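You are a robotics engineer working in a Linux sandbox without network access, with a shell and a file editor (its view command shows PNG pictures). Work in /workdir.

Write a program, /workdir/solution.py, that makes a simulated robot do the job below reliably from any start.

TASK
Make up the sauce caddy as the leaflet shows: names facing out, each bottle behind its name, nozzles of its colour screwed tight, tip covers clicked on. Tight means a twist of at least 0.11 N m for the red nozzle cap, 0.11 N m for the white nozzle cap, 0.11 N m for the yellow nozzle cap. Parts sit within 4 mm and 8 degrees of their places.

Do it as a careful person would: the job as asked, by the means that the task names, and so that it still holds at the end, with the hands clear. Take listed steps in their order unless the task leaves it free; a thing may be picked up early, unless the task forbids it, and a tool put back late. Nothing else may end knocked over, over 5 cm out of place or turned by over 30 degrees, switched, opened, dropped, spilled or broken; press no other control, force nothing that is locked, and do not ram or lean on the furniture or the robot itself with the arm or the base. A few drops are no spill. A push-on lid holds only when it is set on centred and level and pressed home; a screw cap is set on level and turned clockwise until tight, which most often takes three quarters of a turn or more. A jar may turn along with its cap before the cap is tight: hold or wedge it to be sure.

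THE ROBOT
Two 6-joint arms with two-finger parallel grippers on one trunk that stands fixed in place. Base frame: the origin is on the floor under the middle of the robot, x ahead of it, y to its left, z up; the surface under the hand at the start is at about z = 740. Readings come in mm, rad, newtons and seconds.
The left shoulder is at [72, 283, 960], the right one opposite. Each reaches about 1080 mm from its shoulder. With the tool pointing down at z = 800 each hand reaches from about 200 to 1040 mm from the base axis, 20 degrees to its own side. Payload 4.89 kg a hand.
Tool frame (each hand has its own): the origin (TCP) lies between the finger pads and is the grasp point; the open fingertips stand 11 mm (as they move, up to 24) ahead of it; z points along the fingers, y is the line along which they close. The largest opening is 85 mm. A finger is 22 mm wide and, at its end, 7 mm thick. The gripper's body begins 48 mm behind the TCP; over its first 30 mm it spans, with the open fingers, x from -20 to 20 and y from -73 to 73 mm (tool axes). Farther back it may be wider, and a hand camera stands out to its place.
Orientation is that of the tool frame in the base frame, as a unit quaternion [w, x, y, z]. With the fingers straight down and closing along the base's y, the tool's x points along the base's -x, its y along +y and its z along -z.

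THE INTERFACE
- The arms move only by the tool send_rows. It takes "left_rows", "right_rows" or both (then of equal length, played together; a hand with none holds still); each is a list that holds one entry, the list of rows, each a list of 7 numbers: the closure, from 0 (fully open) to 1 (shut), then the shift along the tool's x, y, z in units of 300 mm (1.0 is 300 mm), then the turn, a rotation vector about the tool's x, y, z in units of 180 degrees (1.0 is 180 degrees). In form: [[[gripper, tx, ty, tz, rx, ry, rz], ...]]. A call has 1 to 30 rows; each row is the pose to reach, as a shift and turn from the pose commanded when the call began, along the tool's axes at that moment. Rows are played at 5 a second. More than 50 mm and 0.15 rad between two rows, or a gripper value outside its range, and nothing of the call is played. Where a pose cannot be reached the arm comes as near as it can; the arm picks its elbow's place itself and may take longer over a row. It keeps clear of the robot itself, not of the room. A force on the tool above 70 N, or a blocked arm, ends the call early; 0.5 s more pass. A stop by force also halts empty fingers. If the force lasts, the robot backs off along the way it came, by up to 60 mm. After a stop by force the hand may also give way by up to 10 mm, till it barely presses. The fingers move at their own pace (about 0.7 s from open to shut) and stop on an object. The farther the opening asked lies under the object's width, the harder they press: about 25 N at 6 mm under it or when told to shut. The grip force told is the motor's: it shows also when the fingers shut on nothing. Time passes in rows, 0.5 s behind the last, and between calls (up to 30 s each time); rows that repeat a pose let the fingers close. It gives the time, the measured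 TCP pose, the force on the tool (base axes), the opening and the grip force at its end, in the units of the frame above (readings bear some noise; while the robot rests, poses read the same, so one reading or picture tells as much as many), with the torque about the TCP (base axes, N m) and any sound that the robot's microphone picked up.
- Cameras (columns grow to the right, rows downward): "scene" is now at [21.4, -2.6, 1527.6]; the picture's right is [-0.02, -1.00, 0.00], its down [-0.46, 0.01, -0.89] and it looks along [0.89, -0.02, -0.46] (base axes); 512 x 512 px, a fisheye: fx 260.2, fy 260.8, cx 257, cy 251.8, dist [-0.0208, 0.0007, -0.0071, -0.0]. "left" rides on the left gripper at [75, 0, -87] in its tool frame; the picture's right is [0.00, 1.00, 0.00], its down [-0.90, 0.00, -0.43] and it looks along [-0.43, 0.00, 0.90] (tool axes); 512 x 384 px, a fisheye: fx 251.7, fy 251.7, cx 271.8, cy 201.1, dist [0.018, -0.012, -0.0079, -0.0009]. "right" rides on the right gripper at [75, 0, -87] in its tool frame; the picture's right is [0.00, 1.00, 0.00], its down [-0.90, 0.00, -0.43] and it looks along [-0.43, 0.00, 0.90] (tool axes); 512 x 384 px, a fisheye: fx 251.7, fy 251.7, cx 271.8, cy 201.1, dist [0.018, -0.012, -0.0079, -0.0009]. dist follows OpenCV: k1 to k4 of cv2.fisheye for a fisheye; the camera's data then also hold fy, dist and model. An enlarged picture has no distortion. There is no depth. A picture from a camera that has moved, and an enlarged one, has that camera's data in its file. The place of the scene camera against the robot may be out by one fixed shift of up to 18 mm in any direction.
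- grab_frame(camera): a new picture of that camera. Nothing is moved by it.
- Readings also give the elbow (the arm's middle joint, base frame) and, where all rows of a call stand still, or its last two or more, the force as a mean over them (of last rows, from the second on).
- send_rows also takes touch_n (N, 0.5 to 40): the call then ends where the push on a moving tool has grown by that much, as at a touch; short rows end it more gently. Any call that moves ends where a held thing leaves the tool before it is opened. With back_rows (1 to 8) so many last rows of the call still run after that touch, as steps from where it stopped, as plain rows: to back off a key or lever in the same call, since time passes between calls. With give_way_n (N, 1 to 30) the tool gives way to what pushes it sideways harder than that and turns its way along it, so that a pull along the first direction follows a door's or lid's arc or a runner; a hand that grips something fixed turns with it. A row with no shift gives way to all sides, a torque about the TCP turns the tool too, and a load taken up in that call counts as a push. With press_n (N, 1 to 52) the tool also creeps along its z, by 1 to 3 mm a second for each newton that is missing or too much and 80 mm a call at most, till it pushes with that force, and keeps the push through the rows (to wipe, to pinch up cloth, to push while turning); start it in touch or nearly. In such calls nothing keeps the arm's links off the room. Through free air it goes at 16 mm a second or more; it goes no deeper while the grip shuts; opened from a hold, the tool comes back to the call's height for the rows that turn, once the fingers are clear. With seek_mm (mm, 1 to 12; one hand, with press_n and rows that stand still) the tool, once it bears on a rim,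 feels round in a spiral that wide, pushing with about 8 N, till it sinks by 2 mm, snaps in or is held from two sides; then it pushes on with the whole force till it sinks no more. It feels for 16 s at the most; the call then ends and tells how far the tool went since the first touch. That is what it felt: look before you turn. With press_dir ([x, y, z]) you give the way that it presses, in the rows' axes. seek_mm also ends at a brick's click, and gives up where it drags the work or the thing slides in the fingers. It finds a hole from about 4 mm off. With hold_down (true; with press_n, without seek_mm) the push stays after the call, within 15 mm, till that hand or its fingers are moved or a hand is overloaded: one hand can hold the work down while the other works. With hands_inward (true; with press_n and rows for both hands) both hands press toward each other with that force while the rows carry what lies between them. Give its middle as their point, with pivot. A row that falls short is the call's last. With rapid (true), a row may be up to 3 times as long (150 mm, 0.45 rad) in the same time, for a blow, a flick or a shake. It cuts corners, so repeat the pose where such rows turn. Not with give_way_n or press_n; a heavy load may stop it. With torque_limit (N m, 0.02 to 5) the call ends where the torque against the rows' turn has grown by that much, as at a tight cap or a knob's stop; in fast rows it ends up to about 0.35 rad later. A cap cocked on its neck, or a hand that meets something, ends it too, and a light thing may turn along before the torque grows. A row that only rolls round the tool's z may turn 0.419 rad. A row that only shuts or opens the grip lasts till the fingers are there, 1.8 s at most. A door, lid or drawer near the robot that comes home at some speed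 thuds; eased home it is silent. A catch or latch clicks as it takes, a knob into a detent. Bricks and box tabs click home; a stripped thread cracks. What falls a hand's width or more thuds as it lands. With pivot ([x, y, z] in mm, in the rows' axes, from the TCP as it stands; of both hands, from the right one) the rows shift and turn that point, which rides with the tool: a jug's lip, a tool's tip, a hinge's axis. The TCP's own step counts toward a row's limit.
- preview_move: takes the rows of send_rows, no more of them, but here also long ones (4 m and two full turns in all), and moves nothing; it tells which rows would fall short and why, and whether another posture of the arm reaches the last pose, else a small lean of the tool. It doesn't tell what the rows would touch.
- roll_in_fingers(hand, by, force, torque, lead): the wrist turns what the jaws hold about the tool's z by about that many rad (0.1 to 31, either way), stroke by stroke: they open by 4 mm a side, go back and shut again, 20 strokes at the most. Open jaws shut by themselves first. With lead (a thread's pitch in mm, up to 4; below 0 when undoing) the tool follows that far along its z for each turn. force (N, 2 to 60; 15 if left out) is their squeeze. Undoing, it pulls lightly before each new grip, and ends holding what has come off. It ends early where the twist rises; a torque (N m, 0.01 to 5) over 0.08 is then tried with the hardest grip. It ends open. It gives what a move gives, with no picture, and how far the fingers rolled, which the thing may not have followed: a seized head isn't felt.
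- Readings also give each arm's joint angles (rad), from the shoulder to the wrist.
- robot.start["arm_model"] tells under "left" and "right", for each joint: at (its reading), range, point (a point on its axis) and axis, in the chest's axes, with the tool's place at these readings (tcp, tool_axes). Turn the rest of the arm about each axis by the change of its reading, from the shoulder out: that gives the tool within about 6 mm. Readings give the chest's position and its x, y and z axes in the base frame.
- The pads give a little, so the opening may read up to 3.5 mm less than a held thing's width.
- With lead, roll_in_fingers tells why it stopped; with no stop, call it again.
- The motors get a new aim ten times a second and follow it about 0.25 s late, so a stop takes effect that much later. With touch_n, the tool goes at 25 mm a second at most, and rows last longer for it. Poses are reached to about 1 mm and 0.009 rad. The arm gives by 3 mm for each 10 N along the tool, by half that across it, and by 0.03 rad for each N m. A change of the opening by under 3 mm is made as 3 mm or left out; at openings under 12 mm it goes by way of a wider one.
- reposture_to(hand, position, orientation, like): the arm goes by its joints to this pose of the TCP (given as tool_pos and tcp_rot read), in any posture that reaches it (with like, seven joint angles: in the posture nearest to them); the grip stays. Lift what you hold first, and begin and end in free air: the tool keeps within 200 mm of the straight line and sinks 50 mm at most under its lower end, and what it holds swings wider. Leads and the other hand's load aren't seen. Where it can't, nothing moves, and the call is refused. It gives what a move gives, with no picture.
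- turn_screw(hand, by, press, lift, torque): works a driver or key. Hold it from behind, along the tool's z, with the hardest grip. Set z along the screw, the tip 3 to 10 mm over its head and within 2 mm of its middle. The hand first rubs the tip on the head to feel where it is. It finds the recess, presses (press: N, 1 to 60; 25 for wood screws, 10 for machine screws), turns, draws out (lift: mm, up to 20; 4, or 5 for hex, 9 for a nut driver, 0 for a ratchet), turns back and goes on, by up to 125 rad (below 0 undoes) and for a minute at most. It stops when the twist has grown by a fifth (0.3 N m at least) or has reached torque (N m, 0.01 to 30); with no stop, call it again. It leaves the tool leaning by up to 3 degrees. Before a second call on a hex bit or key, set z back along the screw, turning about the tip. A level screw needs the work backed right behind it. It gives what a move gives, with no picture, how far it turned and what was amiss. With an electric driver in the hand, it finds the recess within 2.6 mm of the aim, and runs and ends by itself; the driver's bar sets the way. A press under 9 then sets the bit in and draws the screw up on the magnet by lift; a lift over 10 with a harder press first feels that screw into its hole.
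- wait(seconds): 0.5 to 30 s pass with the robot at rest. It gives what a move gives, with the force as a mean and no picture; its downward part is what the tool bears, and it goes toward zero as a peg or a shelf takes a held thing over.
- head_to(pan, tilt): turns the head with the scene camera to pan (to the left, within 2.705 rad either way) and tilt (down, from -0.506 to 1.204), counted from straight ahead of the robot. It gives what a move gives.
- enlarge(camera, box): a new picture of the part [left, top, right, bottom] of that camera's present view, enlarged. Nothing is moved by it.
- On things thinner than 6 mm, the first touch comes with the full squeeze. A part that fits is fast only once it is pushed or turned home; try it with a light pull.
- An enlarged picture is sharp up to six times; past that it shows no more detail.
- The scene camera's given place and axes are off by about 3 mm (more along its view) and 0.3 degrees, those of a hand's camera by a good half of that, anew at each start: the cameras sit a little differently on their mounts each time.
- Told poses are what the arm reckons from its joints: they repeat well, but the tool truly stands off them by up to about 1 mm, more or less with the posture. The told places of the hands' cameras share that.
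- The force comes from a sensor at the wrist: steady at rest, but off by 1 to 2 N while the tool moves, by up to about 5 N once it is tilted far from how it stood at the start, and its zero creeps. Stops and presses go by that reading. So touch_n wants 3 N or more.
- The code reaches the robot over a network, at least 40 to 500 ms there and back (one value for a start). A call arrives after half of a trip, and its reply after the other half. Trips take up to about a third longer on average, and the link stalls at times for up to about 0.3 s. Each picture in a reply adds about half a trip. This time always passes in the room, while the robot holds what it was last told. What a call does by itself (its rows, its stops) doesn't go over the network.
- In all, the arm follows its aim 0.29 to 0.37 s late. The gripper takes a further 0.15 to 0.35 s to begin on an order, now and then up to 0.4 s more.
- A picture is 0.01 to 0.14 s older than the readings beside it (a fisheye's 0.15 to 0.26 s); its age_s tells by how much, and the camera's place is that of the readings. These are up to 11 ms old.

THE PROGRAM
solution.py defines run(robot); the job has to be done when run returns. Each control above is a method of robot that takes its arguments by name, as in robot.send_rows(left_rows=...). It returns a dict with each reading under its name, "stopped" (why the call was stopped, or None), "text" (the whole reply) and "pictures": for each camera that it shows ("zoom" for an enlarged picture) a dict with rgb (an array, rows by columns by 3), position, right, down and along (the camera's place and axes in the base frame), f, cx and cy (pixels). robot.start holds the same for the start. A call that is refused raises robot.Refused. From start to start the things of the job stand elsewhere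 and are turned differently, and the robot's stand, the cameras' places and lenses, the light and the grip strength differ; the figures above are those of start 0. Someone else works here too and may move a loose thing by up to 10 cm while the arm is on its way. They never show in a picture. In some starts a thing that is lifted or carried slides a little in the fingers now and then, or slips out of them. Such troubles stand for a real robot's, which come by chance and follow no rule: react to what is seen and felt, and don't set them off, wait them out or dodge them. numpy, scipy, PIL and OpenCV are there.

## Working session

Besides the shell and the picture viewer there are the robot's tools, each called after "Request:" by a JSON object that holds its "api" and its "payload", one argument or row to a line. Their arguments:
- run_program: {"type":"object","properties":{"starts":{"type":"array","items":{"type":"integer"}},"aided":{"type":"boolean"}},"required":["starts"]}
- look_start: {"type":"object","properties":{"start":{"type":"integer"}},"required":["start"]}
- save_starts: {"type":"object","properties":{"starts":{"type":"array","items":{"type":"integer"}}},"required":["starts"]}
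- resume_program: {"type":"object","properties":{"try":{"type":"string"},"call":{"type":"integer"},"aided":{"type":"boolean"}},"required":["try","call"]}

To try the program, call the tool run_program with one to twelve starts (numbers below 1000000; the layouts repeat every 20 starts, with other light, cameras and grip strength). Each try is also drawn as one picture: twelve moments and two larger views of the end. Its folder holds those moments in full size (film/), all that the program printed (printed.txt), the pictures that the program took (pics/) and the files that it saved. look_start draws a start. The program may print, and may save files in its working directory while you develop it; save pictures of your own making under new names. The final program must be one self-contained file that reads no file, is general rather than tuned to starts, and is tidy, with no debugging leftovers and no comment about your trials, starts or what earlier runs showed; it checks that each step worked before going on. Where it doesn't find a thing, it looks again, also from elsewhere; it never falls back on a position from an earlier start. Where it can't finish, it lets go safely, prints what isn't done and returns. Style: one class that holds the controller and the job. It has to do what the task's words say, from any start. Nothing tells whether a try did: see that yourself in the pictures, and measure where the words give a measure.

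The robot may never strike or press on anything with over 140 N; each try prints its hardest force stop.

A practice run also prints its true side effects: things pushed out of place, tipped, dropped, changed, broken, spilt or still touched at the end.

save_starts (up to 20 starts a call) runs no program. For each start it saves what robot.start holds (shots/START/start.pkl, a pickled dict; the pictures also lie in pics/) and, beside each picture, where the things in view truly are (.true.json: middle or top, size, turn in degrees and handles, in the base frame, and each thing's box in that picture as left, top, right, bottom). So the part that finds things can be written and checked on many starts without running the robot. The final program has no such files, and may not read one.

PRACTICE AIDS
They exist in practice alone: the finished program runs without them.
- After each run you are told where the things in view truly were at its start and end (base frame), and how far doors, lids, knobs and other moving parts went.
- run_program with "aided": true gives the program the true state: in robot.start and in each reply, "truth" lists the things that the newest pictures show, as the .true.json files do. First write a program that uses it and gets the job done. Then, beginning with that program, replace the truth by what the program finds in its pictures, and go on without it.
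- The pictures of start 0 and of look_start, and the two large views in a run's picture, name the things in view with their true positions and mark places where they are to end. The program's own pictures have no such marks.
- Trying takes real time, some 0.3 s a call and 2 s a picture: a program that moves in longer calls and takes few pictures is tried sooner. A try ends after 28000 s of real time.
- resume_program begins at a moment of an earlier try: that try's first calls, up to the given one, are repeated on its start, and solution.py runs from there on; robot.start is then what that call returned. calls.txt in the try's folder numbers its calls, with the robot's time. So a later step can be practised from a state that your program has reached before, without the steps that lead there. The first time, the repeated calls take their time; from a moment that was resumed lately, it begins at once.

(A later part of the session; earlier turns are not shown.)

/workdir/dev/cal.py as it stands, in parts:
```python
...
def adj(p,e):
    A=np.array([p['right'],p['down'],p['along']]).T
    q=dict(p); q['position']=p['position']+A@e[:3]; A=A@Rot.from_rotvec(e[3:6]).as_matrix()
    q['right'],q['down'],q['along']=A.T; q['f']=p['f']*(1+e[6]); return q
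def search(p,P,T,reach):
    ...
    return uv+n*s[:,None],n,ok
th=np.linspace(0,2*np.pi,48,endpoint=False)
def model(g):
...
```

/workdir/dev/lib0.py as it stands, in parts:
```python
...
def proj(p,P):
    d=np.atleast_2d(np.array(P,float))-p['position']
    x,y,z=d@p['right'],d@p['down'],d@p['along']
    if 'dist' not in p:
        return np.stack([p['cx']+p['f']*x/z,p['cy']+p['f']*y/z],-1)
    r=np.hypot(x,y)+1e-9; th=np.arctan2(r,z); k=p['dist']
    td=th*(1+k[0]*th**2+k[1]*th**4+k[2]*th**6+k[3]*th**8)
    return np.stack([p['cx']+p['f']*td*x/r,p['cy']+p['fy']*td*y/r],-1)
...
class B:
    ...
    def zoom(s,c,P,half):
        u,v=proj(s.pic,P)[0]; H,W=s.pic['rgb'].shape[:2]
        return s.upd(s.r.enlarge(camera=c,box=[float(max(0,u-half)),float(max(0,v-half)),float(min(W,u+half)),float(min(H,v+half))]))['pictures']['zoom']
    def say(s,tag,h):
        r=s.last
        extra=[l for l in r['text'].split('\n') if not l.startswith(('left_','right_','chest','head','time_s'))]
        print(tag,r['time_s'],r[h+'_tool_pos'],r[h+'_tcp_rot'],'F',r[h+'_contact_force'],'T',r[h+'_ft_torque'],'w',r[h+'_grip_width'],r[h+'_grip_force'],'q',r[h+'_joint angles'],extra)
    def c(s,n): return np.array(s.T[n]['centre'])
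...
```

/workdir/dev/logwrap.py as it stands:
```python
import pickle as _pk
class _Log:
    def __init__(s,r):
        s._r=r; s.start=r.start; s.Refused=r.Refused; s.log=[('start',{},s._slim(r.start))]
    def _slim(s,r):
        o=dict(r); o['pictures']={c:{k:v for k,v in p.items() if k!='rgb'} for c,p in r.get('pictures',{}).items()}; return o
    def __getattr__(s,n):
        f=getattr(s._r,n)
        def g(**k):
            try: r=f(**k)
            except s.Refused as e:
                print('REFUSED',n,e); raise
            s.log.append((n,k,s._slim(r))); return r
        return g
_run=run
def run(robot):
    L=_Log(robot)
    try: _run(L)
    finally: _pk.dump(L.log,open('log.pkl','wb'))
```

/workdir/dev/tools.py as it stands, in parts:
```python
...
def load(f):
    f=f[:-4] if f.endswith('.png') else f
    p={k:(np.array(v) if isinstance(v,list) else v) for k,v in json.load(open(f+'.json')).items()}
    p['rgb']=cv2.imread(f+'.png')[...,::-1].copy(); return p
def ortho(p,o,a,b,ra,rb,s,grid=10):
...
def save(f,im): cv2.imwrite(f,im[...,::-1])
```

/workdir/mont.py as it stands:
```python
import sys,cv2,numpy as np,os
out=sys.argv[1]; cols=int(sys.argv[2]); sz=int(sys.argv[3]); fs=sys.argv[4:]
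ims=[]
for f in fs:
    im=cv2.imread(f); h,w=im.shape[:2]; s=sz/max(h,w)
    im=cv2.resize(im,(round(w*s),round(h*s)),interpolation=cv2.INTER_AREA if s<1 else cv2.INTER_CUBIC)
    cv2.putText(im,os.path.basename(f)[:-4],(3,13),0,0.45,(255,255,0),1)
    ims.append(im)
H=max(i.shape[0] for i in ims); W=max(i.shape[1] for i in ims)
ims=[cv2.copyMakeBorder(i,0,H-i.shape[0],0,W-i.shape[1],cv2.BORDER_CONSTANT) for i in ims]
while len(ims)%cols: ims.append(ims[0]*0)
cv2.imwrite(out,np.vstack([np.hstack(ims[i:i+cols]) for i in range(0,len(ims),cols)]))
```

Request:
{"api": "run_program", "payload": {
  "starts": [10,11,12,13,14,15,16,17,18,19],
  "aided": true
}}

```text
start 10: the program ran to its end; ended at 10 s after 10 calls; force stops 0; side effects: none; picture: runs/006_start10/film.png
truly, at the start (base frame, mm): sauce caddy middle [750.0, -56.0, 764.0], turned -89.0 degrees; name strip middle [855.0, -340.0, 775.0], turned -95.0 degrees; red sauce bottle middle [849.0, 347.0, 811.0], turned 91.0 degrees; white sauce bottle middle [844.0, 22.0, 811.0], turned -101.0 degrees; yellow sauce bottle middle [699.0, 162.0, 811.0], turned -98.0 degrees; red nozzle cap middle [692.0, -549.0, 763.0], turned 85.0 degrees; red tip cover middle [656.0, -338.0, 747.0], turned -6.0 degrees; white nozzle cap middle [882.0, -185.0, 763.0], turned 131.0 degrees; white tip cover middle [792.0, -219.0, 747.0], turned -104.0 degrees; yellow nozzle cap middle [682.0, -262.0, 763.0], turned 1.0 degrees; yellow tip cover middle [719.0, -325.0, 747.0], turned -145.0 degrees
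truly, at the end (base frame, mm): sauce caddy middle [750.0, -56.0, 764.0], turned -89.0 degrees; name strip middle [855.0, -340.0, 775.0], turned -95.0 degrees; red sauce bottle middle [849.0, 347.0, 811.0], turned 91.0 degrees; white sauce bottle middle [844.0, 22.0, 811.0], turned -101.0 degrees; yellow sauce bottle middle [699.0, 162.0, 811.0], turned -98.0 degrees; red nozzle cap middle [692.0, -549.0, 763.0], turned 85.0 degrees; red tip cover middle [656.0, -338.0, 747.0], turned -6.0 degrees; white nozzle cap middle [882.0, -185.0, 763.0], turned 131.0 degrees; white tip cover middle [792.0, -219.0, 747.0], turned -104.0 degrees; yellow nozzle cap middle [682.0, -262.0, 763.0], turned 1.0 degrees; yellow tip cover middle [719.0, -325.0, 747.0], turned -145.0 degrees

start 11: the program ran to its end; ended at 11 s after 10 calls; force stops 0; side effects: none; picture: runs/006_start11/film.png
truly, at the start (base frame, mm): sauce caddy middle [727.0, -127.0, 764.0], turned -114.0 degrees; name strip middle [859.0, -420.0, 775.0], turned -109.0 degrees; red sauce bottle middle [664.0, 314.0, 811.0], turned 93.0 degrees; white sauce bottle middle [808.0, 66.0, 811.0], turned 30.0 degrees; yellow sauce bottle middle [725.0, 114.0, 811.0], turned -94.0 degrees; red nozzle cap middle [564.0, -379.0, 763.0], turned -113.0 degrees; red tip cover middle [782.0, -554.0, 747.0], turned -75.0 degrees; white nozzle cap middle [747.0, -365.0, 763.0], turned 71.0 degrees; white tip cover middle [746.0, -285.0, 749.0], turned -111.0 degrees; yellow nozzle cap middle [720.0, -480.0, 763.0], turned -36.0 degrees; yellow tip cover middle [788.0, -487.0, 747.0], turned 59.0 degrees
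truly, at the end (base frame, mm): sauce caddy middle [727.0, -127.0, 764.0], turned -114.0 degrees; name strip middle [859.0, -420.0, 775.0], turned -109.0 degrees; red sauce bottle middle [664.0, 314.0, 811.0], turned 93.0 degrees; white sauce bottle middle [808.0, 66.0, 811.0], turned 30.0 degrees; yellow sauce bottle middle [725.0, 114.0, 811.0], turned -94.0 degrees; red nozzle cap middle [564.0, -379.0, 763.0], turned -113.0 degrees; red tip cover middle [782.0, -554.0, 747.0], turned -75.0 degrees; white nozzle cap middle [747.0, -365.0, 763.0], turned 71.0 degrees; white tip cover middle [746.0, -285.0, 749.0], turned -111.0 degrees; yellow nozzle cap middle [720.0, -480.0, 763.0], turned -36.0 degrees; yellow tip cover middle [788.0, -487.0, 747.0], turned 59.0 degrees

start 12: the program ran to its end; ended at 11 s after 10 calls; force stops 0; side effects: none; picture: runs/006_start12/film.png
truly, at the start (base frame, mm): sauce caddy middle [620.0, 47.0, 764.0], turned 175.0 degrees; name strip middle [849.0, -284.0, 775.0], turned -105.0 degrees; red sauce bottle middle [641.0, 469.0, 811.0], turned 85.0 degrees; white sauce bottle middle [644.0, 168.0, 811.0], turned 78.0 degrees; yellow sauce bottle middle [770.0, 343.0, 811.0], turned -118.0 degrees; red nozzle cap middle [522.0, -153.0, 763.0], turned -167.0 degrees; red tip cover middle [745.0, -367.0, 747.0], turned -29.0 degrees; white nozzle cap middle [662.0, -412.0, 763.0], turned -31.0 degrees; white tip cover middle [703.0, -160.0, 747.0], turned 147.0 degrees; yellow nozzle cap middle [581.0, -232.0, 763.0], turned 94.0 degrees; yellow tip cover middle [627.0, -290.0, 749.0], turned -85.0 degrees; drying rest middle [849.0, -284.0, 753.0], turned -105.0 degrees
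truly, at the end (base frame, mm): sauce caddy middle [620.0, 47.0, 764.0], turned 175.0 degrees; name strip middle [849.0, -284.0, 775.0], turned -105.0 degrees; red sauce bottle middle [641.0, 469.0, 811.0], turned 85.0 degrees; white sauce bottle middle [644.0, 168.0, 811.0], turned 78.0 degrees; yellow sauce bottle middle [770.0, 343.0, 811.0], turned -118.0 degrees; red nozzle cap middle [522.0, -153.0, 763.0], turned -167.0 degrees; red tip cover middle [745.0, -367.0, 747.0], turned -29.0 degrees; white nozzle cap middle [662.0, -412.0, 763.0], turned -31.0 degrees; white tip cover middle [703.0, -160.0, 747.0], turned 147.0 degrees; yellow nozzle cap middle [581.0, -232.0, 763.0], turned 94.0 degrees; yellow tip cover middle [627.0, -290.0, 749.0], turned -85.0 degrees

start 13: the program ran to its end; ended at 14 s after 10 calls; force stops 0; side effects: none; picture: runs/006_start13/film.png
truly, at the start (base frame, mm): sauce caddy middle [632.0, -62.0, 764.0], turned -100.0 degrees; name strip middle [799.0, -290.0, 775.0], turned -79.0 degrees; red sauce bottle middle [650.0, 358.0, 811.0], turned -100.0 degrees; white sauce bottle middle [625.0, 132.0, 811.0], turned -90.0 degrees; yellow sauce bottle middle [660.0, 223.0, 811.0], turned -60.0 degrees; red nozzle cap middle [778.0, -91.0, 763.0], turned 16.0 degrees; red tip cover middle [647.0, -314.0, 747.0], turned 156.0 degrees; white nozzle cap middle [602.0, -487.0, 763.0], turned 5.0 degrees; white tip cover middle [689.0, -211.0, 749.0], turned -115.0 degrees; yellow nozzle cap middle [625.0, -225.0, 763.0], turned -20.0 degrees; yellow tip cover middle [780.0, -422.0, 747.0], turned -23.0 degrees; drying rest middle [799.0, -290.0, 753.0], turned -79.0 degrees; leaflet middle [989.0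, -395.0, 873.0], turned -92.0 degrees
truly, at the end (base frame, mm): sauce caddy middle [632.0, -62.0, 764.0], turned -100.0 degrees; name strip middle [799.0, -290.0, 775.0], turned -79.0 degrees; red sauce bottle middle [650.0, 358.0, 811.0], turned -100.0 degrees; white sauce bottle middle [625.0, 132.0, 811.0], turned -90.0 degrees; yellow sauce bottle middle [660.0, 223.0, 811.0], turned -60.0 degrees; red nozzle cap middle [778.0, -91.0, 763.0], turned 16.0 degrees; red tip cover middle [647.0, -314.0, 747.0], turned 156.0 degrees; white nozzle cap middle [602.0, -487.0, 763.0], turned 5.0 degrees; white tip cover middle [689.0, -211.0, 749.0], turned -115.0 degrees; yellow nozzle cap middle [625.0, -225.0, 763.0], turned -20.0 degrees; yellow tip cover middle [780.0, -422.0, 747.0], turned -23.0 degrees

start 14: the program ran to its end; ended at 14 s after 10 calls; force stops 0; side effects: none; picture: runs/006_start14/film.png
truly, at the start (base frame, mm): sauce caddy middle [767.0, -122.0, 764.0], turned -163.0 degrees; name strip middle [924.0, -332.0, 775.0], turned -86.0 degrees; red sauce bottle middle [895.0, 263.0, 811.0], turned -88.0 degrees; white sauce bottle middle [769.0, 7.0, 811.0], turned -52.0 degrees; yellow sauce bottle middle [910.0, 150.0, 811.0], turned -58.0 degrees; red nozzle cap middle [778.0, -562.0, 763.0], turned -31.0 degrees; red tip cover middle [866.0, -517.0, 747.0], turned -69.0 degrees; white nozzle cap middle [772.0, -345.0, 763.0], turned -169.0 degrees; white tip cover middle [848.0, -303.0, 747.0], turned 12.0 degrees; yellow nozzle cap middle [780.0, -261.0, 763.0], turned -155.0 degrees; yellow tip cover middle [864.0, -418.0, 749.0], turned -75.0 degrees; drying rest middle [924.0, -332.0, 753.0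], turned -86.0 degrees; leaflet middle [1086.0, -443.0, 873.0], turned -86.0 degrees
truly, at the end (base frame, mm): sauce caddy middle [767.0, -122.0, 764.0], turned -163.0 degrees; name strip middle [924.0, -332.0, 775.0], turned -86.0 degrees; red sauce bottle middle [895.0, 263.0, 811.0], turned -88.0 degrees; white sauce bottle middle [769.0, 7.0, 811.0], turned -52.0 degrees; yellow sauce bottle middle [910.0, 150.0, 811.0], turned -58.0 degrees; red nozzle cap middle [778.0, -562.0, 763.0], turned -31.0 degrees; red tip cover middle [866.0, -517.0, 747.0], turned -69.0 degrees; white nozzle cap middle [772.0, -345.0, 763.0], turned -169.0 degrees; white tip cover middle [848.0, -303.0, 747.0], turned 12.0 degrees; yellow nozzle cap middle [780.0, -261.0, 763.0], turned -155.0 degrees; yellow tip cover middle [864.0, -418.0, 749.0], turned -75.0 degrees

start 15: the program ran to its end; ended at 11 s after 10 calls; force stops 0; side effects: none; picture: runs/006_start15/film.png
truly, at the start (base frame, mm): sauce caddy middle [628.0, -70.0, 764.0], turned -89.0 degrees; name strip middle [764.0, -385.0, 775.0], turned -86.0 degrees; red sauce bottle middle [525.0, 203.0, 811.0], turned -174.0 degrees; white sauce bottle middle [728.0, 10.0, 811.0], turned -111.0 degrees; yellow sauce bottle middle [704.0, 202.0, 811.0], turned 148.0 degrees; red nozzle cap middle [556.0, -453.0, 763.0], turned -99.0 degrees; red tip cover middle [596.0, -369.0, 747.0], turned -168.0 degrees; white nozzle cap middle [490.0, -225.0, 763.0], turned 20.0 degrees; white tip cover middle [707.0, -217.0, 747.0], turned -33.0 degrees; yellow nozzle cap middle [502.0, -104.0, 763.0], turned -177.0 degrees; yellow tip cover middle [576.0, -290.0, 749.0], turned -119.0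 degrees; drying rest middle [764.0, -385.0, 753.0], turned -86.0 degrees
truly, at the end (base frame, mm): sauce caddy middle [628.0, -70.0, 764.0], turned -89.0 degrees; name strip middle [764.0, -385.0, 775.0], turned -86.0 degrees; red sauce bottle middle [525.0, 203.0, 811.0], turned -174.0 degrees; white sauce bottle middle [728.0, 10.0, 811.0], turned -111.0 degrees; yellow sauce bottle middle [704.0, 202.0, 811.0], turned 148.0 degrees; red nozzle cap middle [556.0, -453.0, 763.0], turned -99.0 degrees; red tip cover middle [596.0, -369.0, 747.0], turned -168.0 degrees; white nozzle cap middle [490.0, -225.0, 763.0], turned 20.0 degrees; white tip cover middle [707.0, -217.0, 747.0], turned -33.0 degrees; yellow nozzle cap middle [502.0, -104.0, 763.0], turned -177.0 degrees; yellow tip cover middle [576.0, -290.0, 749.0], turned -119.0 degrees

start 16: the program ran to its end; ended at 13 s after 10 calls; force stops 0; side effects: none; picture: runs/006_start16/film.png
truly, at the start (base frame, mm): sauce caddy middle [482.0, 72.0, 764.0], turned 5.0 degrees; name strip middle [718.0, -182.0, 775.0], turned -93.0 degrees; red sauce bottle middle [478.0, 400.0, 811.0], turned 76.0 degrees; white sauce bottle middle [667.0, 75.0, 811.0], turned 57.0 degrees; yellow sauce bottle middle [655.0, 263.0, 811.0], turned -79.0 degrees; red nozzle cap middle [554.0, -186.0, 763.0], turned -4.0 degrees; red tip cover middle [644.0, -341.0, 747.0], turned -90.0 degrees; white nozzle cap middle [552.0, -416.0, 763.0], turned 114.0 degrees; white tip cover middle [679.0, -58.0, 749.0], turned -96.0 degrees; yellow nozzle cap middle [436.0, 172.0, 763.0], turned 46.0 degrees; yellow tip cover middle [510.0, -114.0, 747.0], turned -2.0 degrees; drying rest middle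 [718.0, -182.0, 753.0], turned -93.0 degrees; leaflet middle [899.0, -198.0, 873.0], turned -86.0 degrees
truly, at the end (base frame, mm): sauce caddy middle [482.0, 72.0, 764.0], turned 5.0 degrees; name strip middle [718.0, -182.0, 775.0], turned -93.0 degrees; red sauce bottle middle [478.0, 400.0, 811.0], turned 76.0 degrees; white sauce bottle middle [667.0, 75.0, 811.0], turned 57.0 degrees; yellow sauce bottle middle [655.0, 263.0, 811.0], turned -79.0 degrees; red nozzle cap middle [554.0, -186.0, 763.0], turned -4.0 degrees; red tip cover middle [644.0, -341.0, 747.0], turned -90.0 degrees; white nozzle cap middle [552.0, -416.0, 763.0], turned 114.0 degrees; white tip cover middle [679.0, -58.0, 749.0], turned -96.0 degrees; yellow nozzle cap middle [436.0, 172.0, 763.0], turned 46.0 degrees; yellow tip cover middle [510.0, -114.0, 747.0], turned -2.0 degrees

start 17: the program ran to its end; ended at 10 s after 10 calls; force stops 0; side effects: none; picture: runs/006_start17/film.png
truly, at the start (base frame, mm): sauce caddy middle [822.0, -70.0, 764.0], turned -84.0 degrees; name strip middle [909.0, -346.0, 775.0], turned -87.0 degrees; red sauce bottle middle [895.0, 293.0, 811.0], turned -98.0 degrees; white sauce bottle middle [810.0, 169.0, 811.0], turned -177.0 degrees; yellow sauce bottle middle [905.0, 181.0, 811.0], turned -125.0 degrees; red nozzle cap middle [985.0, -148.0, 763.0], turned 147.0 degrees; red tip cover middle [811.0, -415.0, 747.0], turned 130.0 degrees; white nozzle cap middle [635.0, -167.0, 763.0], turned -58.0 degrees; white tip cover middle [817.0, -266.0, 747.0], turned -103.0 degrees; yellow nozzle cap middle [720.0, -181.0, 763.0], turned 157.0 degrees; yellow tip cover middle [720.0, -234.0, 749.0], turned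 -55.0 degrees
truly, at the end (base frame, mm): sauce caddy middle [822.0, -70.0, 764.0], turned -84.0 degrees; name strip middle [909.0, -346.0, 775.0], turned -87.0 degrees; red sauce bottle middle [895.0, 293.0, 811.0], turned -98.0 degrees; white sauce bottle middle [810.0, 169.0, 811.0], turned -177.0 degrees; yellow sauce bottle middle [905.0, 181.0, 811.0], turned -125.0 degrees; red nozzle cap middle [985.0, -148.0, 763.0], turned 147.0 degrees; red tip cover middle [811.0, -415.0, 747.0], turned 130.0 degrees; white nozzle cap middle [635.0, -167.0, 763.0], turned -58.0 degrees; white tip cover middle [817.0, -266.0, 747.0], turned -103.0 degrees; yellow nozzle cap middle [720.0, -181.0, 763.0], turned 157.0 degrees; yellow tip cover middle [720.0, -234.0, 749.0], turned -55.0 degrees

start 18: the program ran to its end; ended at 13 s after 10 calls; force stops 0; side effects: none; picture: runs/006_start18/film.png
truly, at the start (base frame, mm): sauce caddy middle [803.0, -12.0, 764.0], turned -94.0 degrees; name strip middle [907.0, -275.0, 775.0], turned -93.0 degrees; red sauce bottle middle [662.0, 324.0, 811.0], turned -1.0 degrees; white sauce bottle middle [726.0, 162.0, 811.0], turned 2.0 degrees; yellow sauce bottle middle [713.0, 245.0, 811.0], turned 115.0 degrees; red nozzle cap middle [649.0, -247.0, 763.0], turned 128.0 degrees; red tip cover middle [820.0, -377.0, 747.0], turned -142.0 degrees; white nozzle cap middle [768.0, -310.0, 763.0], turned -45.0 degrees; white tip cover middle [783.0, -195.0, 747.0], turned -70.0 degrees; yellow nozzle cap middle [947.0, 99.0, 763.0], turned -27.0 degrees; yellow tip cover middle [840.0, -212.0, 747.0], turned -50.0 degrees; drying rest middle [907.0, -275.0, 753.0], turned -93.0 degrees
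truly, at the end (base frame, mm): sauce caddy middle [803.0, -12.0, 764.0], turned -94.0 degrees; name strip middle [907.0, -275.0, 775.0], turned -93.0 degrees; red sauce bottle middle [662.0, 324.0, 811.0], turned -1.0 degrees; white sauce bottle middle [726.0, 162.0, 811.0], turned 2.0 degrees; yellow sauce bottle middle [713.0, 245.0, 811.0], turned 115.0 degrees; red nozzle cap middle [649.0, -247.0, 763.0], turned 128.0 degrees; red tip cover middle [820.0, -377.0, 747.0], turned -142.0 degrees; white nozzle cap middle [768.0, -310.0, 763.0], turned -45.0 degrees; white tip cover middle [783.0, -195.0, 747.0], turned -70.0 degrees; yellow nozzle cap middle [947.0, 99.0, 763.0], turned -27.0 degrees; yellow tip cover middle [840.0, -212.0, 747.0], turned -50.0 degrees

start 19: the program ran to its end; ended at 14 s after 10 calls; force stops 0; side effects: none; picture: runs/006_start19/film.png
truly, at the start (base frame, mm): sauce caddy middle [635.0, -12.0, 764.0], turned -15.0 degrees; name strip middle [771.0, -288.0, 775.0], turned -98.0 degrees; red sauce bottle middle [674.0, 415.0, 811.0], turned 8.0 degrees; white sauce bottle middle [667.0, 141.0, 811.0], turned -125.0 degrees; yellow sauce bottle middle [768.0, 196.0, 811.0], turned -87.0 degrees; red nozzle cap middle [553.0, -414.0, 763.0], turned -12.0 degrees; red tip cover middle [610.0, -308.0, 749.0], turned -66.0 degrees; white nozzle cap middle [690.0, -470.0, 763.0], turned 173.0 degrees; white tip cover middle [698.0, -138.0, 747.0], turned -32.0 degrees; yellow nozzle cap middle [841.0, -146.0, 763.0], turned 95.0 degrees; yellow tip cover middle [705.0, -284.0, 747.0], turned 62.0 degrees; drying rest middle [771.0, -288.0, 753.0], turned -98.0 degrees
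truly, at the end (base frame, mm): sauce caddy middle [635.0, -12.0, 764.0], turned -15.0 degrees; name strip middle [771.0, -288.0, 775.0], turned -98.0 degrees; red sauce bottle middle [674.0, 415.0, 811.0], turned 8.0 degrees; white sauce bottle middle [667.0, 141.0, 811.0], turned -125.0 degrees; yellow sauce bottle middle [768.0, 196.0, 811.0], turned -87.0 degrees; red nozzle cap middle [553.0, -414.0, 763.0], turned -12.0 degrees; red tip cover middle [610.0, -308.0, 749.0], turned -66.0 degrees; white nozzle cap middle [690.0, -470.0, 763.0], turned 173.0 degrees; white tip cover middle [698.0, -138.0, 747.0], turned -32.0 degrees; yellow nozzle cap middle [841.0, -146.0, 763.0], turned 95.0 degrees; yellow tip cover middle [705.0, -284.0, 747.0], turned 62.0 degrees
```

```bash
cd /workdir; ls runs/005_start0/ runs/005_start0/pics | tr '\n' ' '; python3 - <<'E'
import pickle,numpy as np,glob,json,sys
sys.path.insert(0,'dev'); from tools import *
from scipy.spatial.transform import Rotation as Rot
np.set_printoptions(precision=2,suppress=True,linewidth=200)
for i in (0,2,4,8):
    d=glob.glob(f'runs/00[56]_start{i}')[0]
    L=pickle.load(open(d+'/log.pkl','rb')); o=[]
    for h,k in (('left',7),('right',9)):
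        for s,p in ((L[0][2],L[0][2]['pictures'][h]),(L[k+1][2],L[k][2]['pictures']['zoom'])):
            q=s[h+'_tcp_rot']; R=Rot.from_quat(q[1:]+q[:1]).as_matrix()
            o+=[R.T@(p['position']-s[h+'_tool_pos']),np.degrees(np.arcsin((R.T@p['along'])[:2]))]
    print(i,*o)
ims=[]
for i in (0,5,13):
    d=glob.glob(f'runs/00[56]_start{i}')[0]; Z=sorted(glob.glob(d+'/pics/*zoom.png'))
    ims.append(np.hstack([load(z)['rgb'] for z in Z[:2]]+[load(Z[3])['rgb']]))
save('v/m.png',cv2.resize(np.vstack(ims),None,fx=.8,fy=.8,interpolation=cv2.INTER_AREA))
E
```

```text
runs/005_start0/: calls.txt film film.png log.pkl pics printed.txt solution.py  runs/005_start0/pics: 000_left.json 000_left.png 000_right.json 000_right.png 000_scene.json 000_scene.png 005_scene.json 005_scene.png 006_zoom.json 006_zoom.png 007_zoom.json 007_zoom.png 008_zoom.json 008_zoom.png 010_zoom.json 010_zoom.png 0 [ 75.   -0.3 -87.1] [-25.5   -0.01] [ 75.2   0.  -87.2] [-25.49  -0.01] [ 75.3  -0.7 -86.8] [-25.49  -0.01] [ 75.4   -0.55 -86.9 ] [-25.5    0.03]
2 [ 74.73   0.27 -87.05] [-25.45  -0.04] [ 74.9    0.57 -86.8 ] [-25.45  -0.03] [ 75.1    0.63 -86.4 ] [-25.5    0.01] [ 75.    0.8 -86.4] [-25.47  -0.05]
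4 [ 74.8   -0.35 -87.2 ] [-25.48   0.07] [ 74.7    0.15 -87.2 ] [-25.48   0.05] [ 74.4   -0.02 -86.9 ] [-25.52   0.05] [ 74.53   0.28 -86.55] [-25.47   0.08]
8 [ 75.3    0.15 -87.3 ] [-25.4  -0. ] [ 75.5    0.15 -86.8 ] [-25.43  -0.01] [ 75.77   0.25 -86.25] [-25.46   0.01] [ 75.87   0.12 -86.35] [-25.47   0.  ]
```

View /workdir/v/m.png

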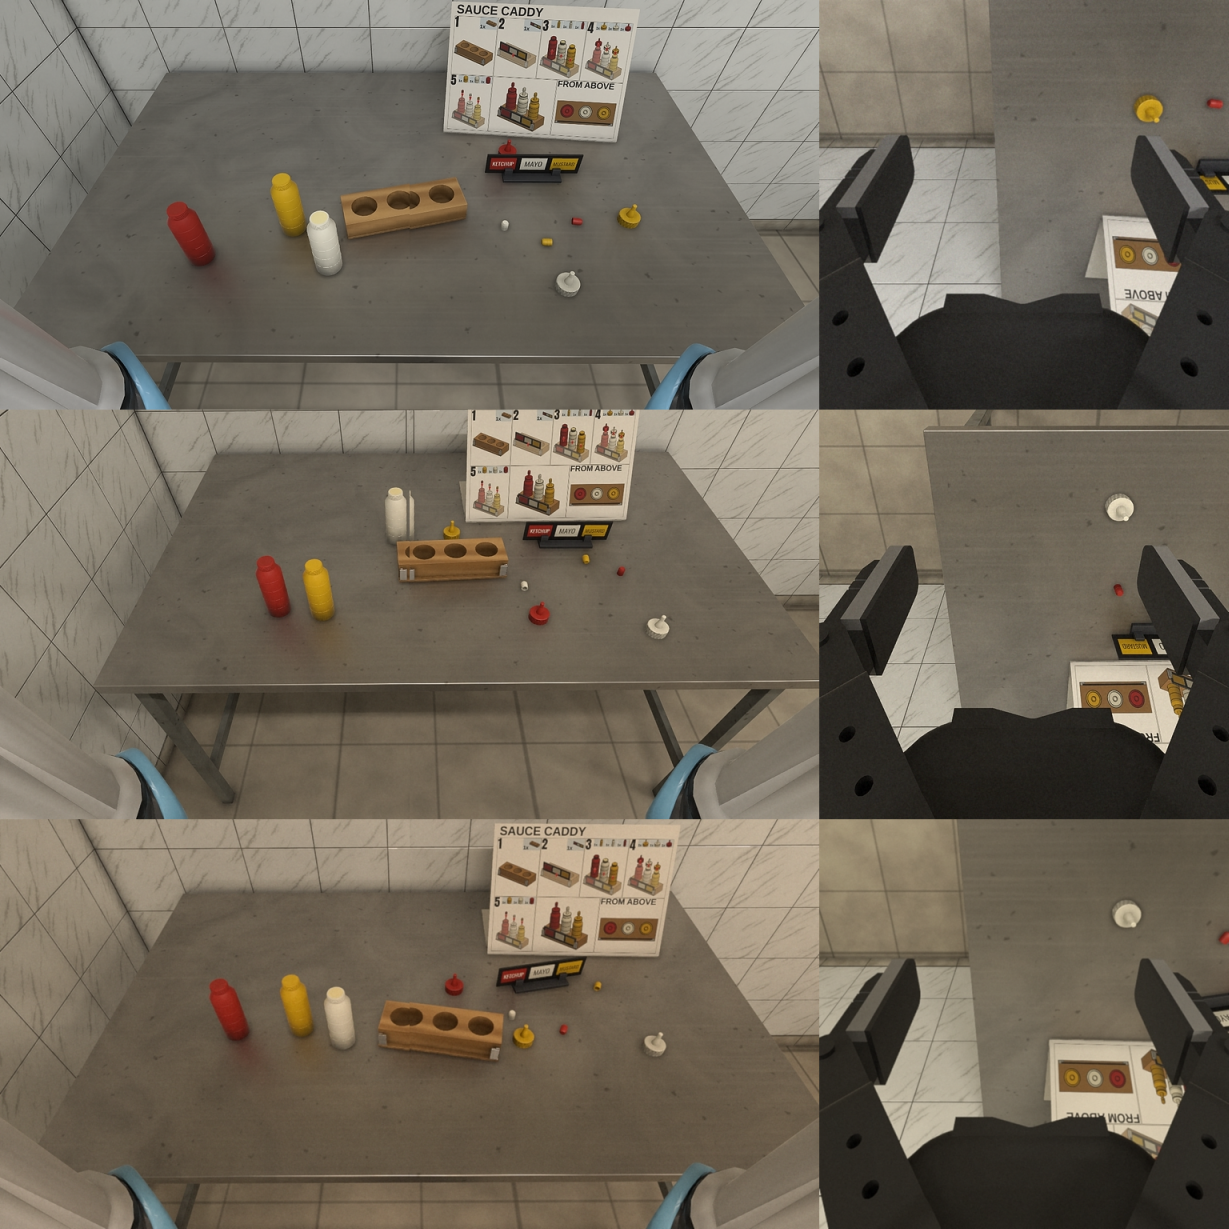

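```bash
cd /workdir
python3 - <<'E'
import re,numpy as np,glob,sys,ast
sys.path.insert(0,'dev'); from tools import *
from scipy.spatial.transform import Rotation as Rot
np.set_printoptions(precision=2,suppress=True,linewidth=200)
Z=sorted(glob.glob('runs/004_start3/pics/*zoom.png')); Z=Z[:7]+Z[12:19]
L=[l for l in open('runs/004_start3/printed.txt') if l.startswith('v ')]
for z,l in zip(Z,L):
    a=re.findall(r'\[[^\]]*\]',l); p=np.array(eval(a[0])); q=eval(a[1]); R=Rot.from_quat(q[1:]+q[:1]).as_matrix(); c=load(z)
    A=np.array([c['right'],c['down'],c['along']]).T; M=np.array([[0,1,0],[-.9026,0,-.4305],[-.4305,0,.9026]]).T; Rc=A@M.T
    d=c['position']-Rc@np.array([75,0,-87])-p
    print(p,'base',d,'tool',Rc.T@d,'rot',np.degrees(Rot.from_matrix(R.T@Rc).as_rotvec()))
E
```

```text
[ 612.7   -1.5 1020. ] base [-0.37  0.73 -0.56] tool [0.37 0.73 0.56] rot [-0.12  0.12  0.08]
[700.5  -2.1 934.7] base [-0.21  0.77 -0.34] tool [0.04 0.77 0.4 ] rot [-0.03  0.18  0.07]
[625.9  -7.2 991.5] base [ 0.04  0.61 -0.6 ] tool [-0.6  -0.05  0.6 ] rot [-0.12  0.01  0.07]
[ 675.1   46.1 1050.3] base [-0.22  0.68 -0.59] tool [-0.62  0.53  0.44] rot [-0.05  0.03 -0.05]
[ 607.    16.  1068.3] base [-0.31  0.81 -0.54] tool [0.79 0.36 0.54] rot [0.04 0.13 0.05]
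[625.8 -49.4 985.1] base [-0.13  1.09 -0.4 ] tool [ 0.95 -0.14  0.67] rot [0.05 0.06 0.12]
[ 553.4   -1.8 1008.9] base [-0.29  0.69 -0.75] tool [0.47 0.69 0.65] rot [-0.07  0.13  0.06]
[ 612.1   -2.1 1019.9] base [-0.17  0.34  0.14] tool [ 0.17  0.34 -0.14] rot [0.03 0.12 0.07]
[700.8  -2.1 934.8] base [-0.07  0.43 -0.1 ] tool [0.02 0.43 0.12] rot [-0.15  0.13 -0.02]
[625.9  -7.4 991.5] base [-0.03  0.44  0.06] tool [-0.44  0.03 -0.06] rot [-0.09 -0.13  0.09]
[ 693.9   66.8 1073.5] base [ 0.02  0.31 -0.16] tool [-0.28  0.2   0.05] rot [-0.1   0.07  0.03]
[ 608.1   17.1 1067.8] base [-0.26  0.29 -0.  ] tool [0.39 0.03 0.01] rot [-0.05  0.02 -0.02]
[625.  -49.5 986. ] base [-0.05  0.43  0.07] tool [ 0.43 -0.05  0.05] rot [0.14 0.05 0.11]
[ 554.3   -2.  1008.9] base [-0.1   0.13  0.05] tool [ 0.08  0.13 -0.07] rot [0.01 0.14 0.12]
```

```bash
cd /workdir; cat > dev/cal2.py <<'E'
import sys,glob,pickle; sys.path.insert(0,'dev')
from tools import *
from scipy.optimize import least_squares
from scipy.spatial.transform import Rotation as Rot
np.set_printoptions(precision=3,suppress=True,linewidth=170)
src=open('dev/cal.py').read(); exec(src[src.index('def adj'):src.index('th=np.lin')])
M=Rot.from_euler('y',-25.5,degrees=True).as_matrix()@np.array([[0,1,0],[-1,0,0],[0,0,1]]).T
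pics=[];W=[]
for i in range(20):
    d=glob.glob(f'runs/00[56]_start{i}')[0]; Z=sorted(glob.glob(d+'/pics/*zoom.png')); L=pickle.load(open(d+'/log.pkl','rb'))
    for z,h in zip(Z[2:],('left','right')):
        p=load(z); p['position']=np.array([75,0,-87.]); p['right'],p['down'],p['along']=M.T; p['f32']=cv2.GaussianBlur(p['rgb'].astype(np.float32),(0,0),.8); pics.append(p); W.append(L[-1][2][h+'_grip_width'])
def model(g):
    gy,zt,oy,zc,sl,hx=g; P=[];T=[]
    def seg(a,b,n):
        a=np.array(a,float);b=np.array(b,float); P.append(a+(b-a)*np.linspace(0,1,n)[:,None]); T.append(np.tile((b-a)/np.linalg.norm(b-a),(n,1)))
    for s in (-1,1):
        seg([-hx,s*(gy-22*sl),-22],[-hx,s*(gy+4*sl),4],16); seg([-6,s*(gy+11*sl),zt],[6,s*(gy+11*sl),zt],12); seg([hx,s*oy,-1],[hx,s*oy,5],8); seg([9.4,s*44,zc],[9.4,s*48,zc],8)
    return np.vstack(P),np.vstack(T)
g=np.array([42.55,11,49.9,10,0,11]); E=np.zeros((40,7)); sig=np.r_[1.7,1.7,1.7,[np.radians(.17)]*3]
for reach in (14,8,4,3,2):
    P,T=model(g); obs=[search(adj(p,e),P,T,reach) for p,e in zip(pics,E)]
    def r1(i,e,P):
        uv,n,ok=obs[i]; return ((proj(adj(pics[i],np.r_[e,0]),P)-uv)*n).sum(1)[ok]/.3
    def inner(g):
        P,_=model(g); out=[]
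        for i in range(40):
            s=least_squares(lambda e:np.r_[r1(i,e*sig,P),e],E[i,:6]/sig,loss='soft_l1',f_scale=2,max_nfev=6); E[i,:6]=s.x*sig
    inner(g)
    if reach<10:
        from scipy.sparse import lil_matrix
        def res(x):
            P,_=model(np.r_[x[:5],11]); e=x[5:].reshape(40,6)
            return np.concatenate([np.r_[r1(i,e[i]*sig,P),e[i]] for i in range(40)]+[[(x[0]-42.55)*20]])
        n=[obs[i][2].sum()+6 for i in range(40)]; S=lil_matrix((sum(n)+1,245)); S[:,:5]=1; o=0
        for i in range(40): S[o:o+n[i],5+6*i:11+6*i]=1; o+=n[i]
        x=least_squares(res,np.r_[g[:5],(E[:,:6]/sig).ravel()],jac_sparsity=S,loss='soft_l1',f_scale=2,x_scale='jac',max_nfev=40).x
        g[:5]=x[:5]; E[:,:6]=x[5:].reshape(40,6)*sig
    print(reach,g)
D=E[:,:6]*np.r_[1,1,1,[57.3]*3]; print('mean',D.mean(0),'std',D.std(0)); print('start3 L,R',D[6],D[7]); print(np.mean(W),np.std(W))
P,_=model(g); print([round(float(np.median(np.abs(r1(i,E[i,:6],P)))*.3),2) for i in range(40)])
im=pics[7]['rgb'].copy(); im=cv2.resize(np.clip(im*1.5,0,255).astype(np.uint8),None,fx=2,fy=2)
for u,v in proj(adj(pics[7],E[7]),P): cv2.circle(im,(int(2*u+1),int(2*v+1)),1,(255,0,0),-1)
save('v/m.png',im[280:700])
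E
python3 dev/cal2.py
```

```text
14 [42.55 11.   49.9  10.    0.   11.  ]
8 [42.555 11.407 49.11   9.639  0.001 11.   ]
4 [42.591 11.306 49.113  9.661  0.001 11.   ]
3 [42.586 11.043 49.097  9.455  0.001 11.   ]
2 [42.59  11.077 49.089  9.49   0.    11.   ]
mean [-0.21  -0.138  0.067 -0.135  0.111 -0.028] std [1.337 2.066 2.176 1.065 0.3   0.146]
start3 L,R [ 0.967 -0.65   1.752  0.009  0.054 -0.114] [ 0.429  0.028 -3.476  0.147  0.138 -0.018]
85.17 0.09539392014169533
[0.13, 0.22, 0.09, 0.12, 0.13, 0.12, 0.08, 0.14, 0.85, 0.08, 0.07, 0.13, 0.12, 0.09, 0.12, 0.12, 0.11, 0.11, 0.11, 0.08, 0.1, 0.11, 0.14, 0.14, 0.13, 0.08, 0.14, 0.12, 0.09, 0.19, 0.09, 0.08, 0.06, 0.11, 0.1, 0.11, 0.06, 0.1, 0.1, 0.2]
```

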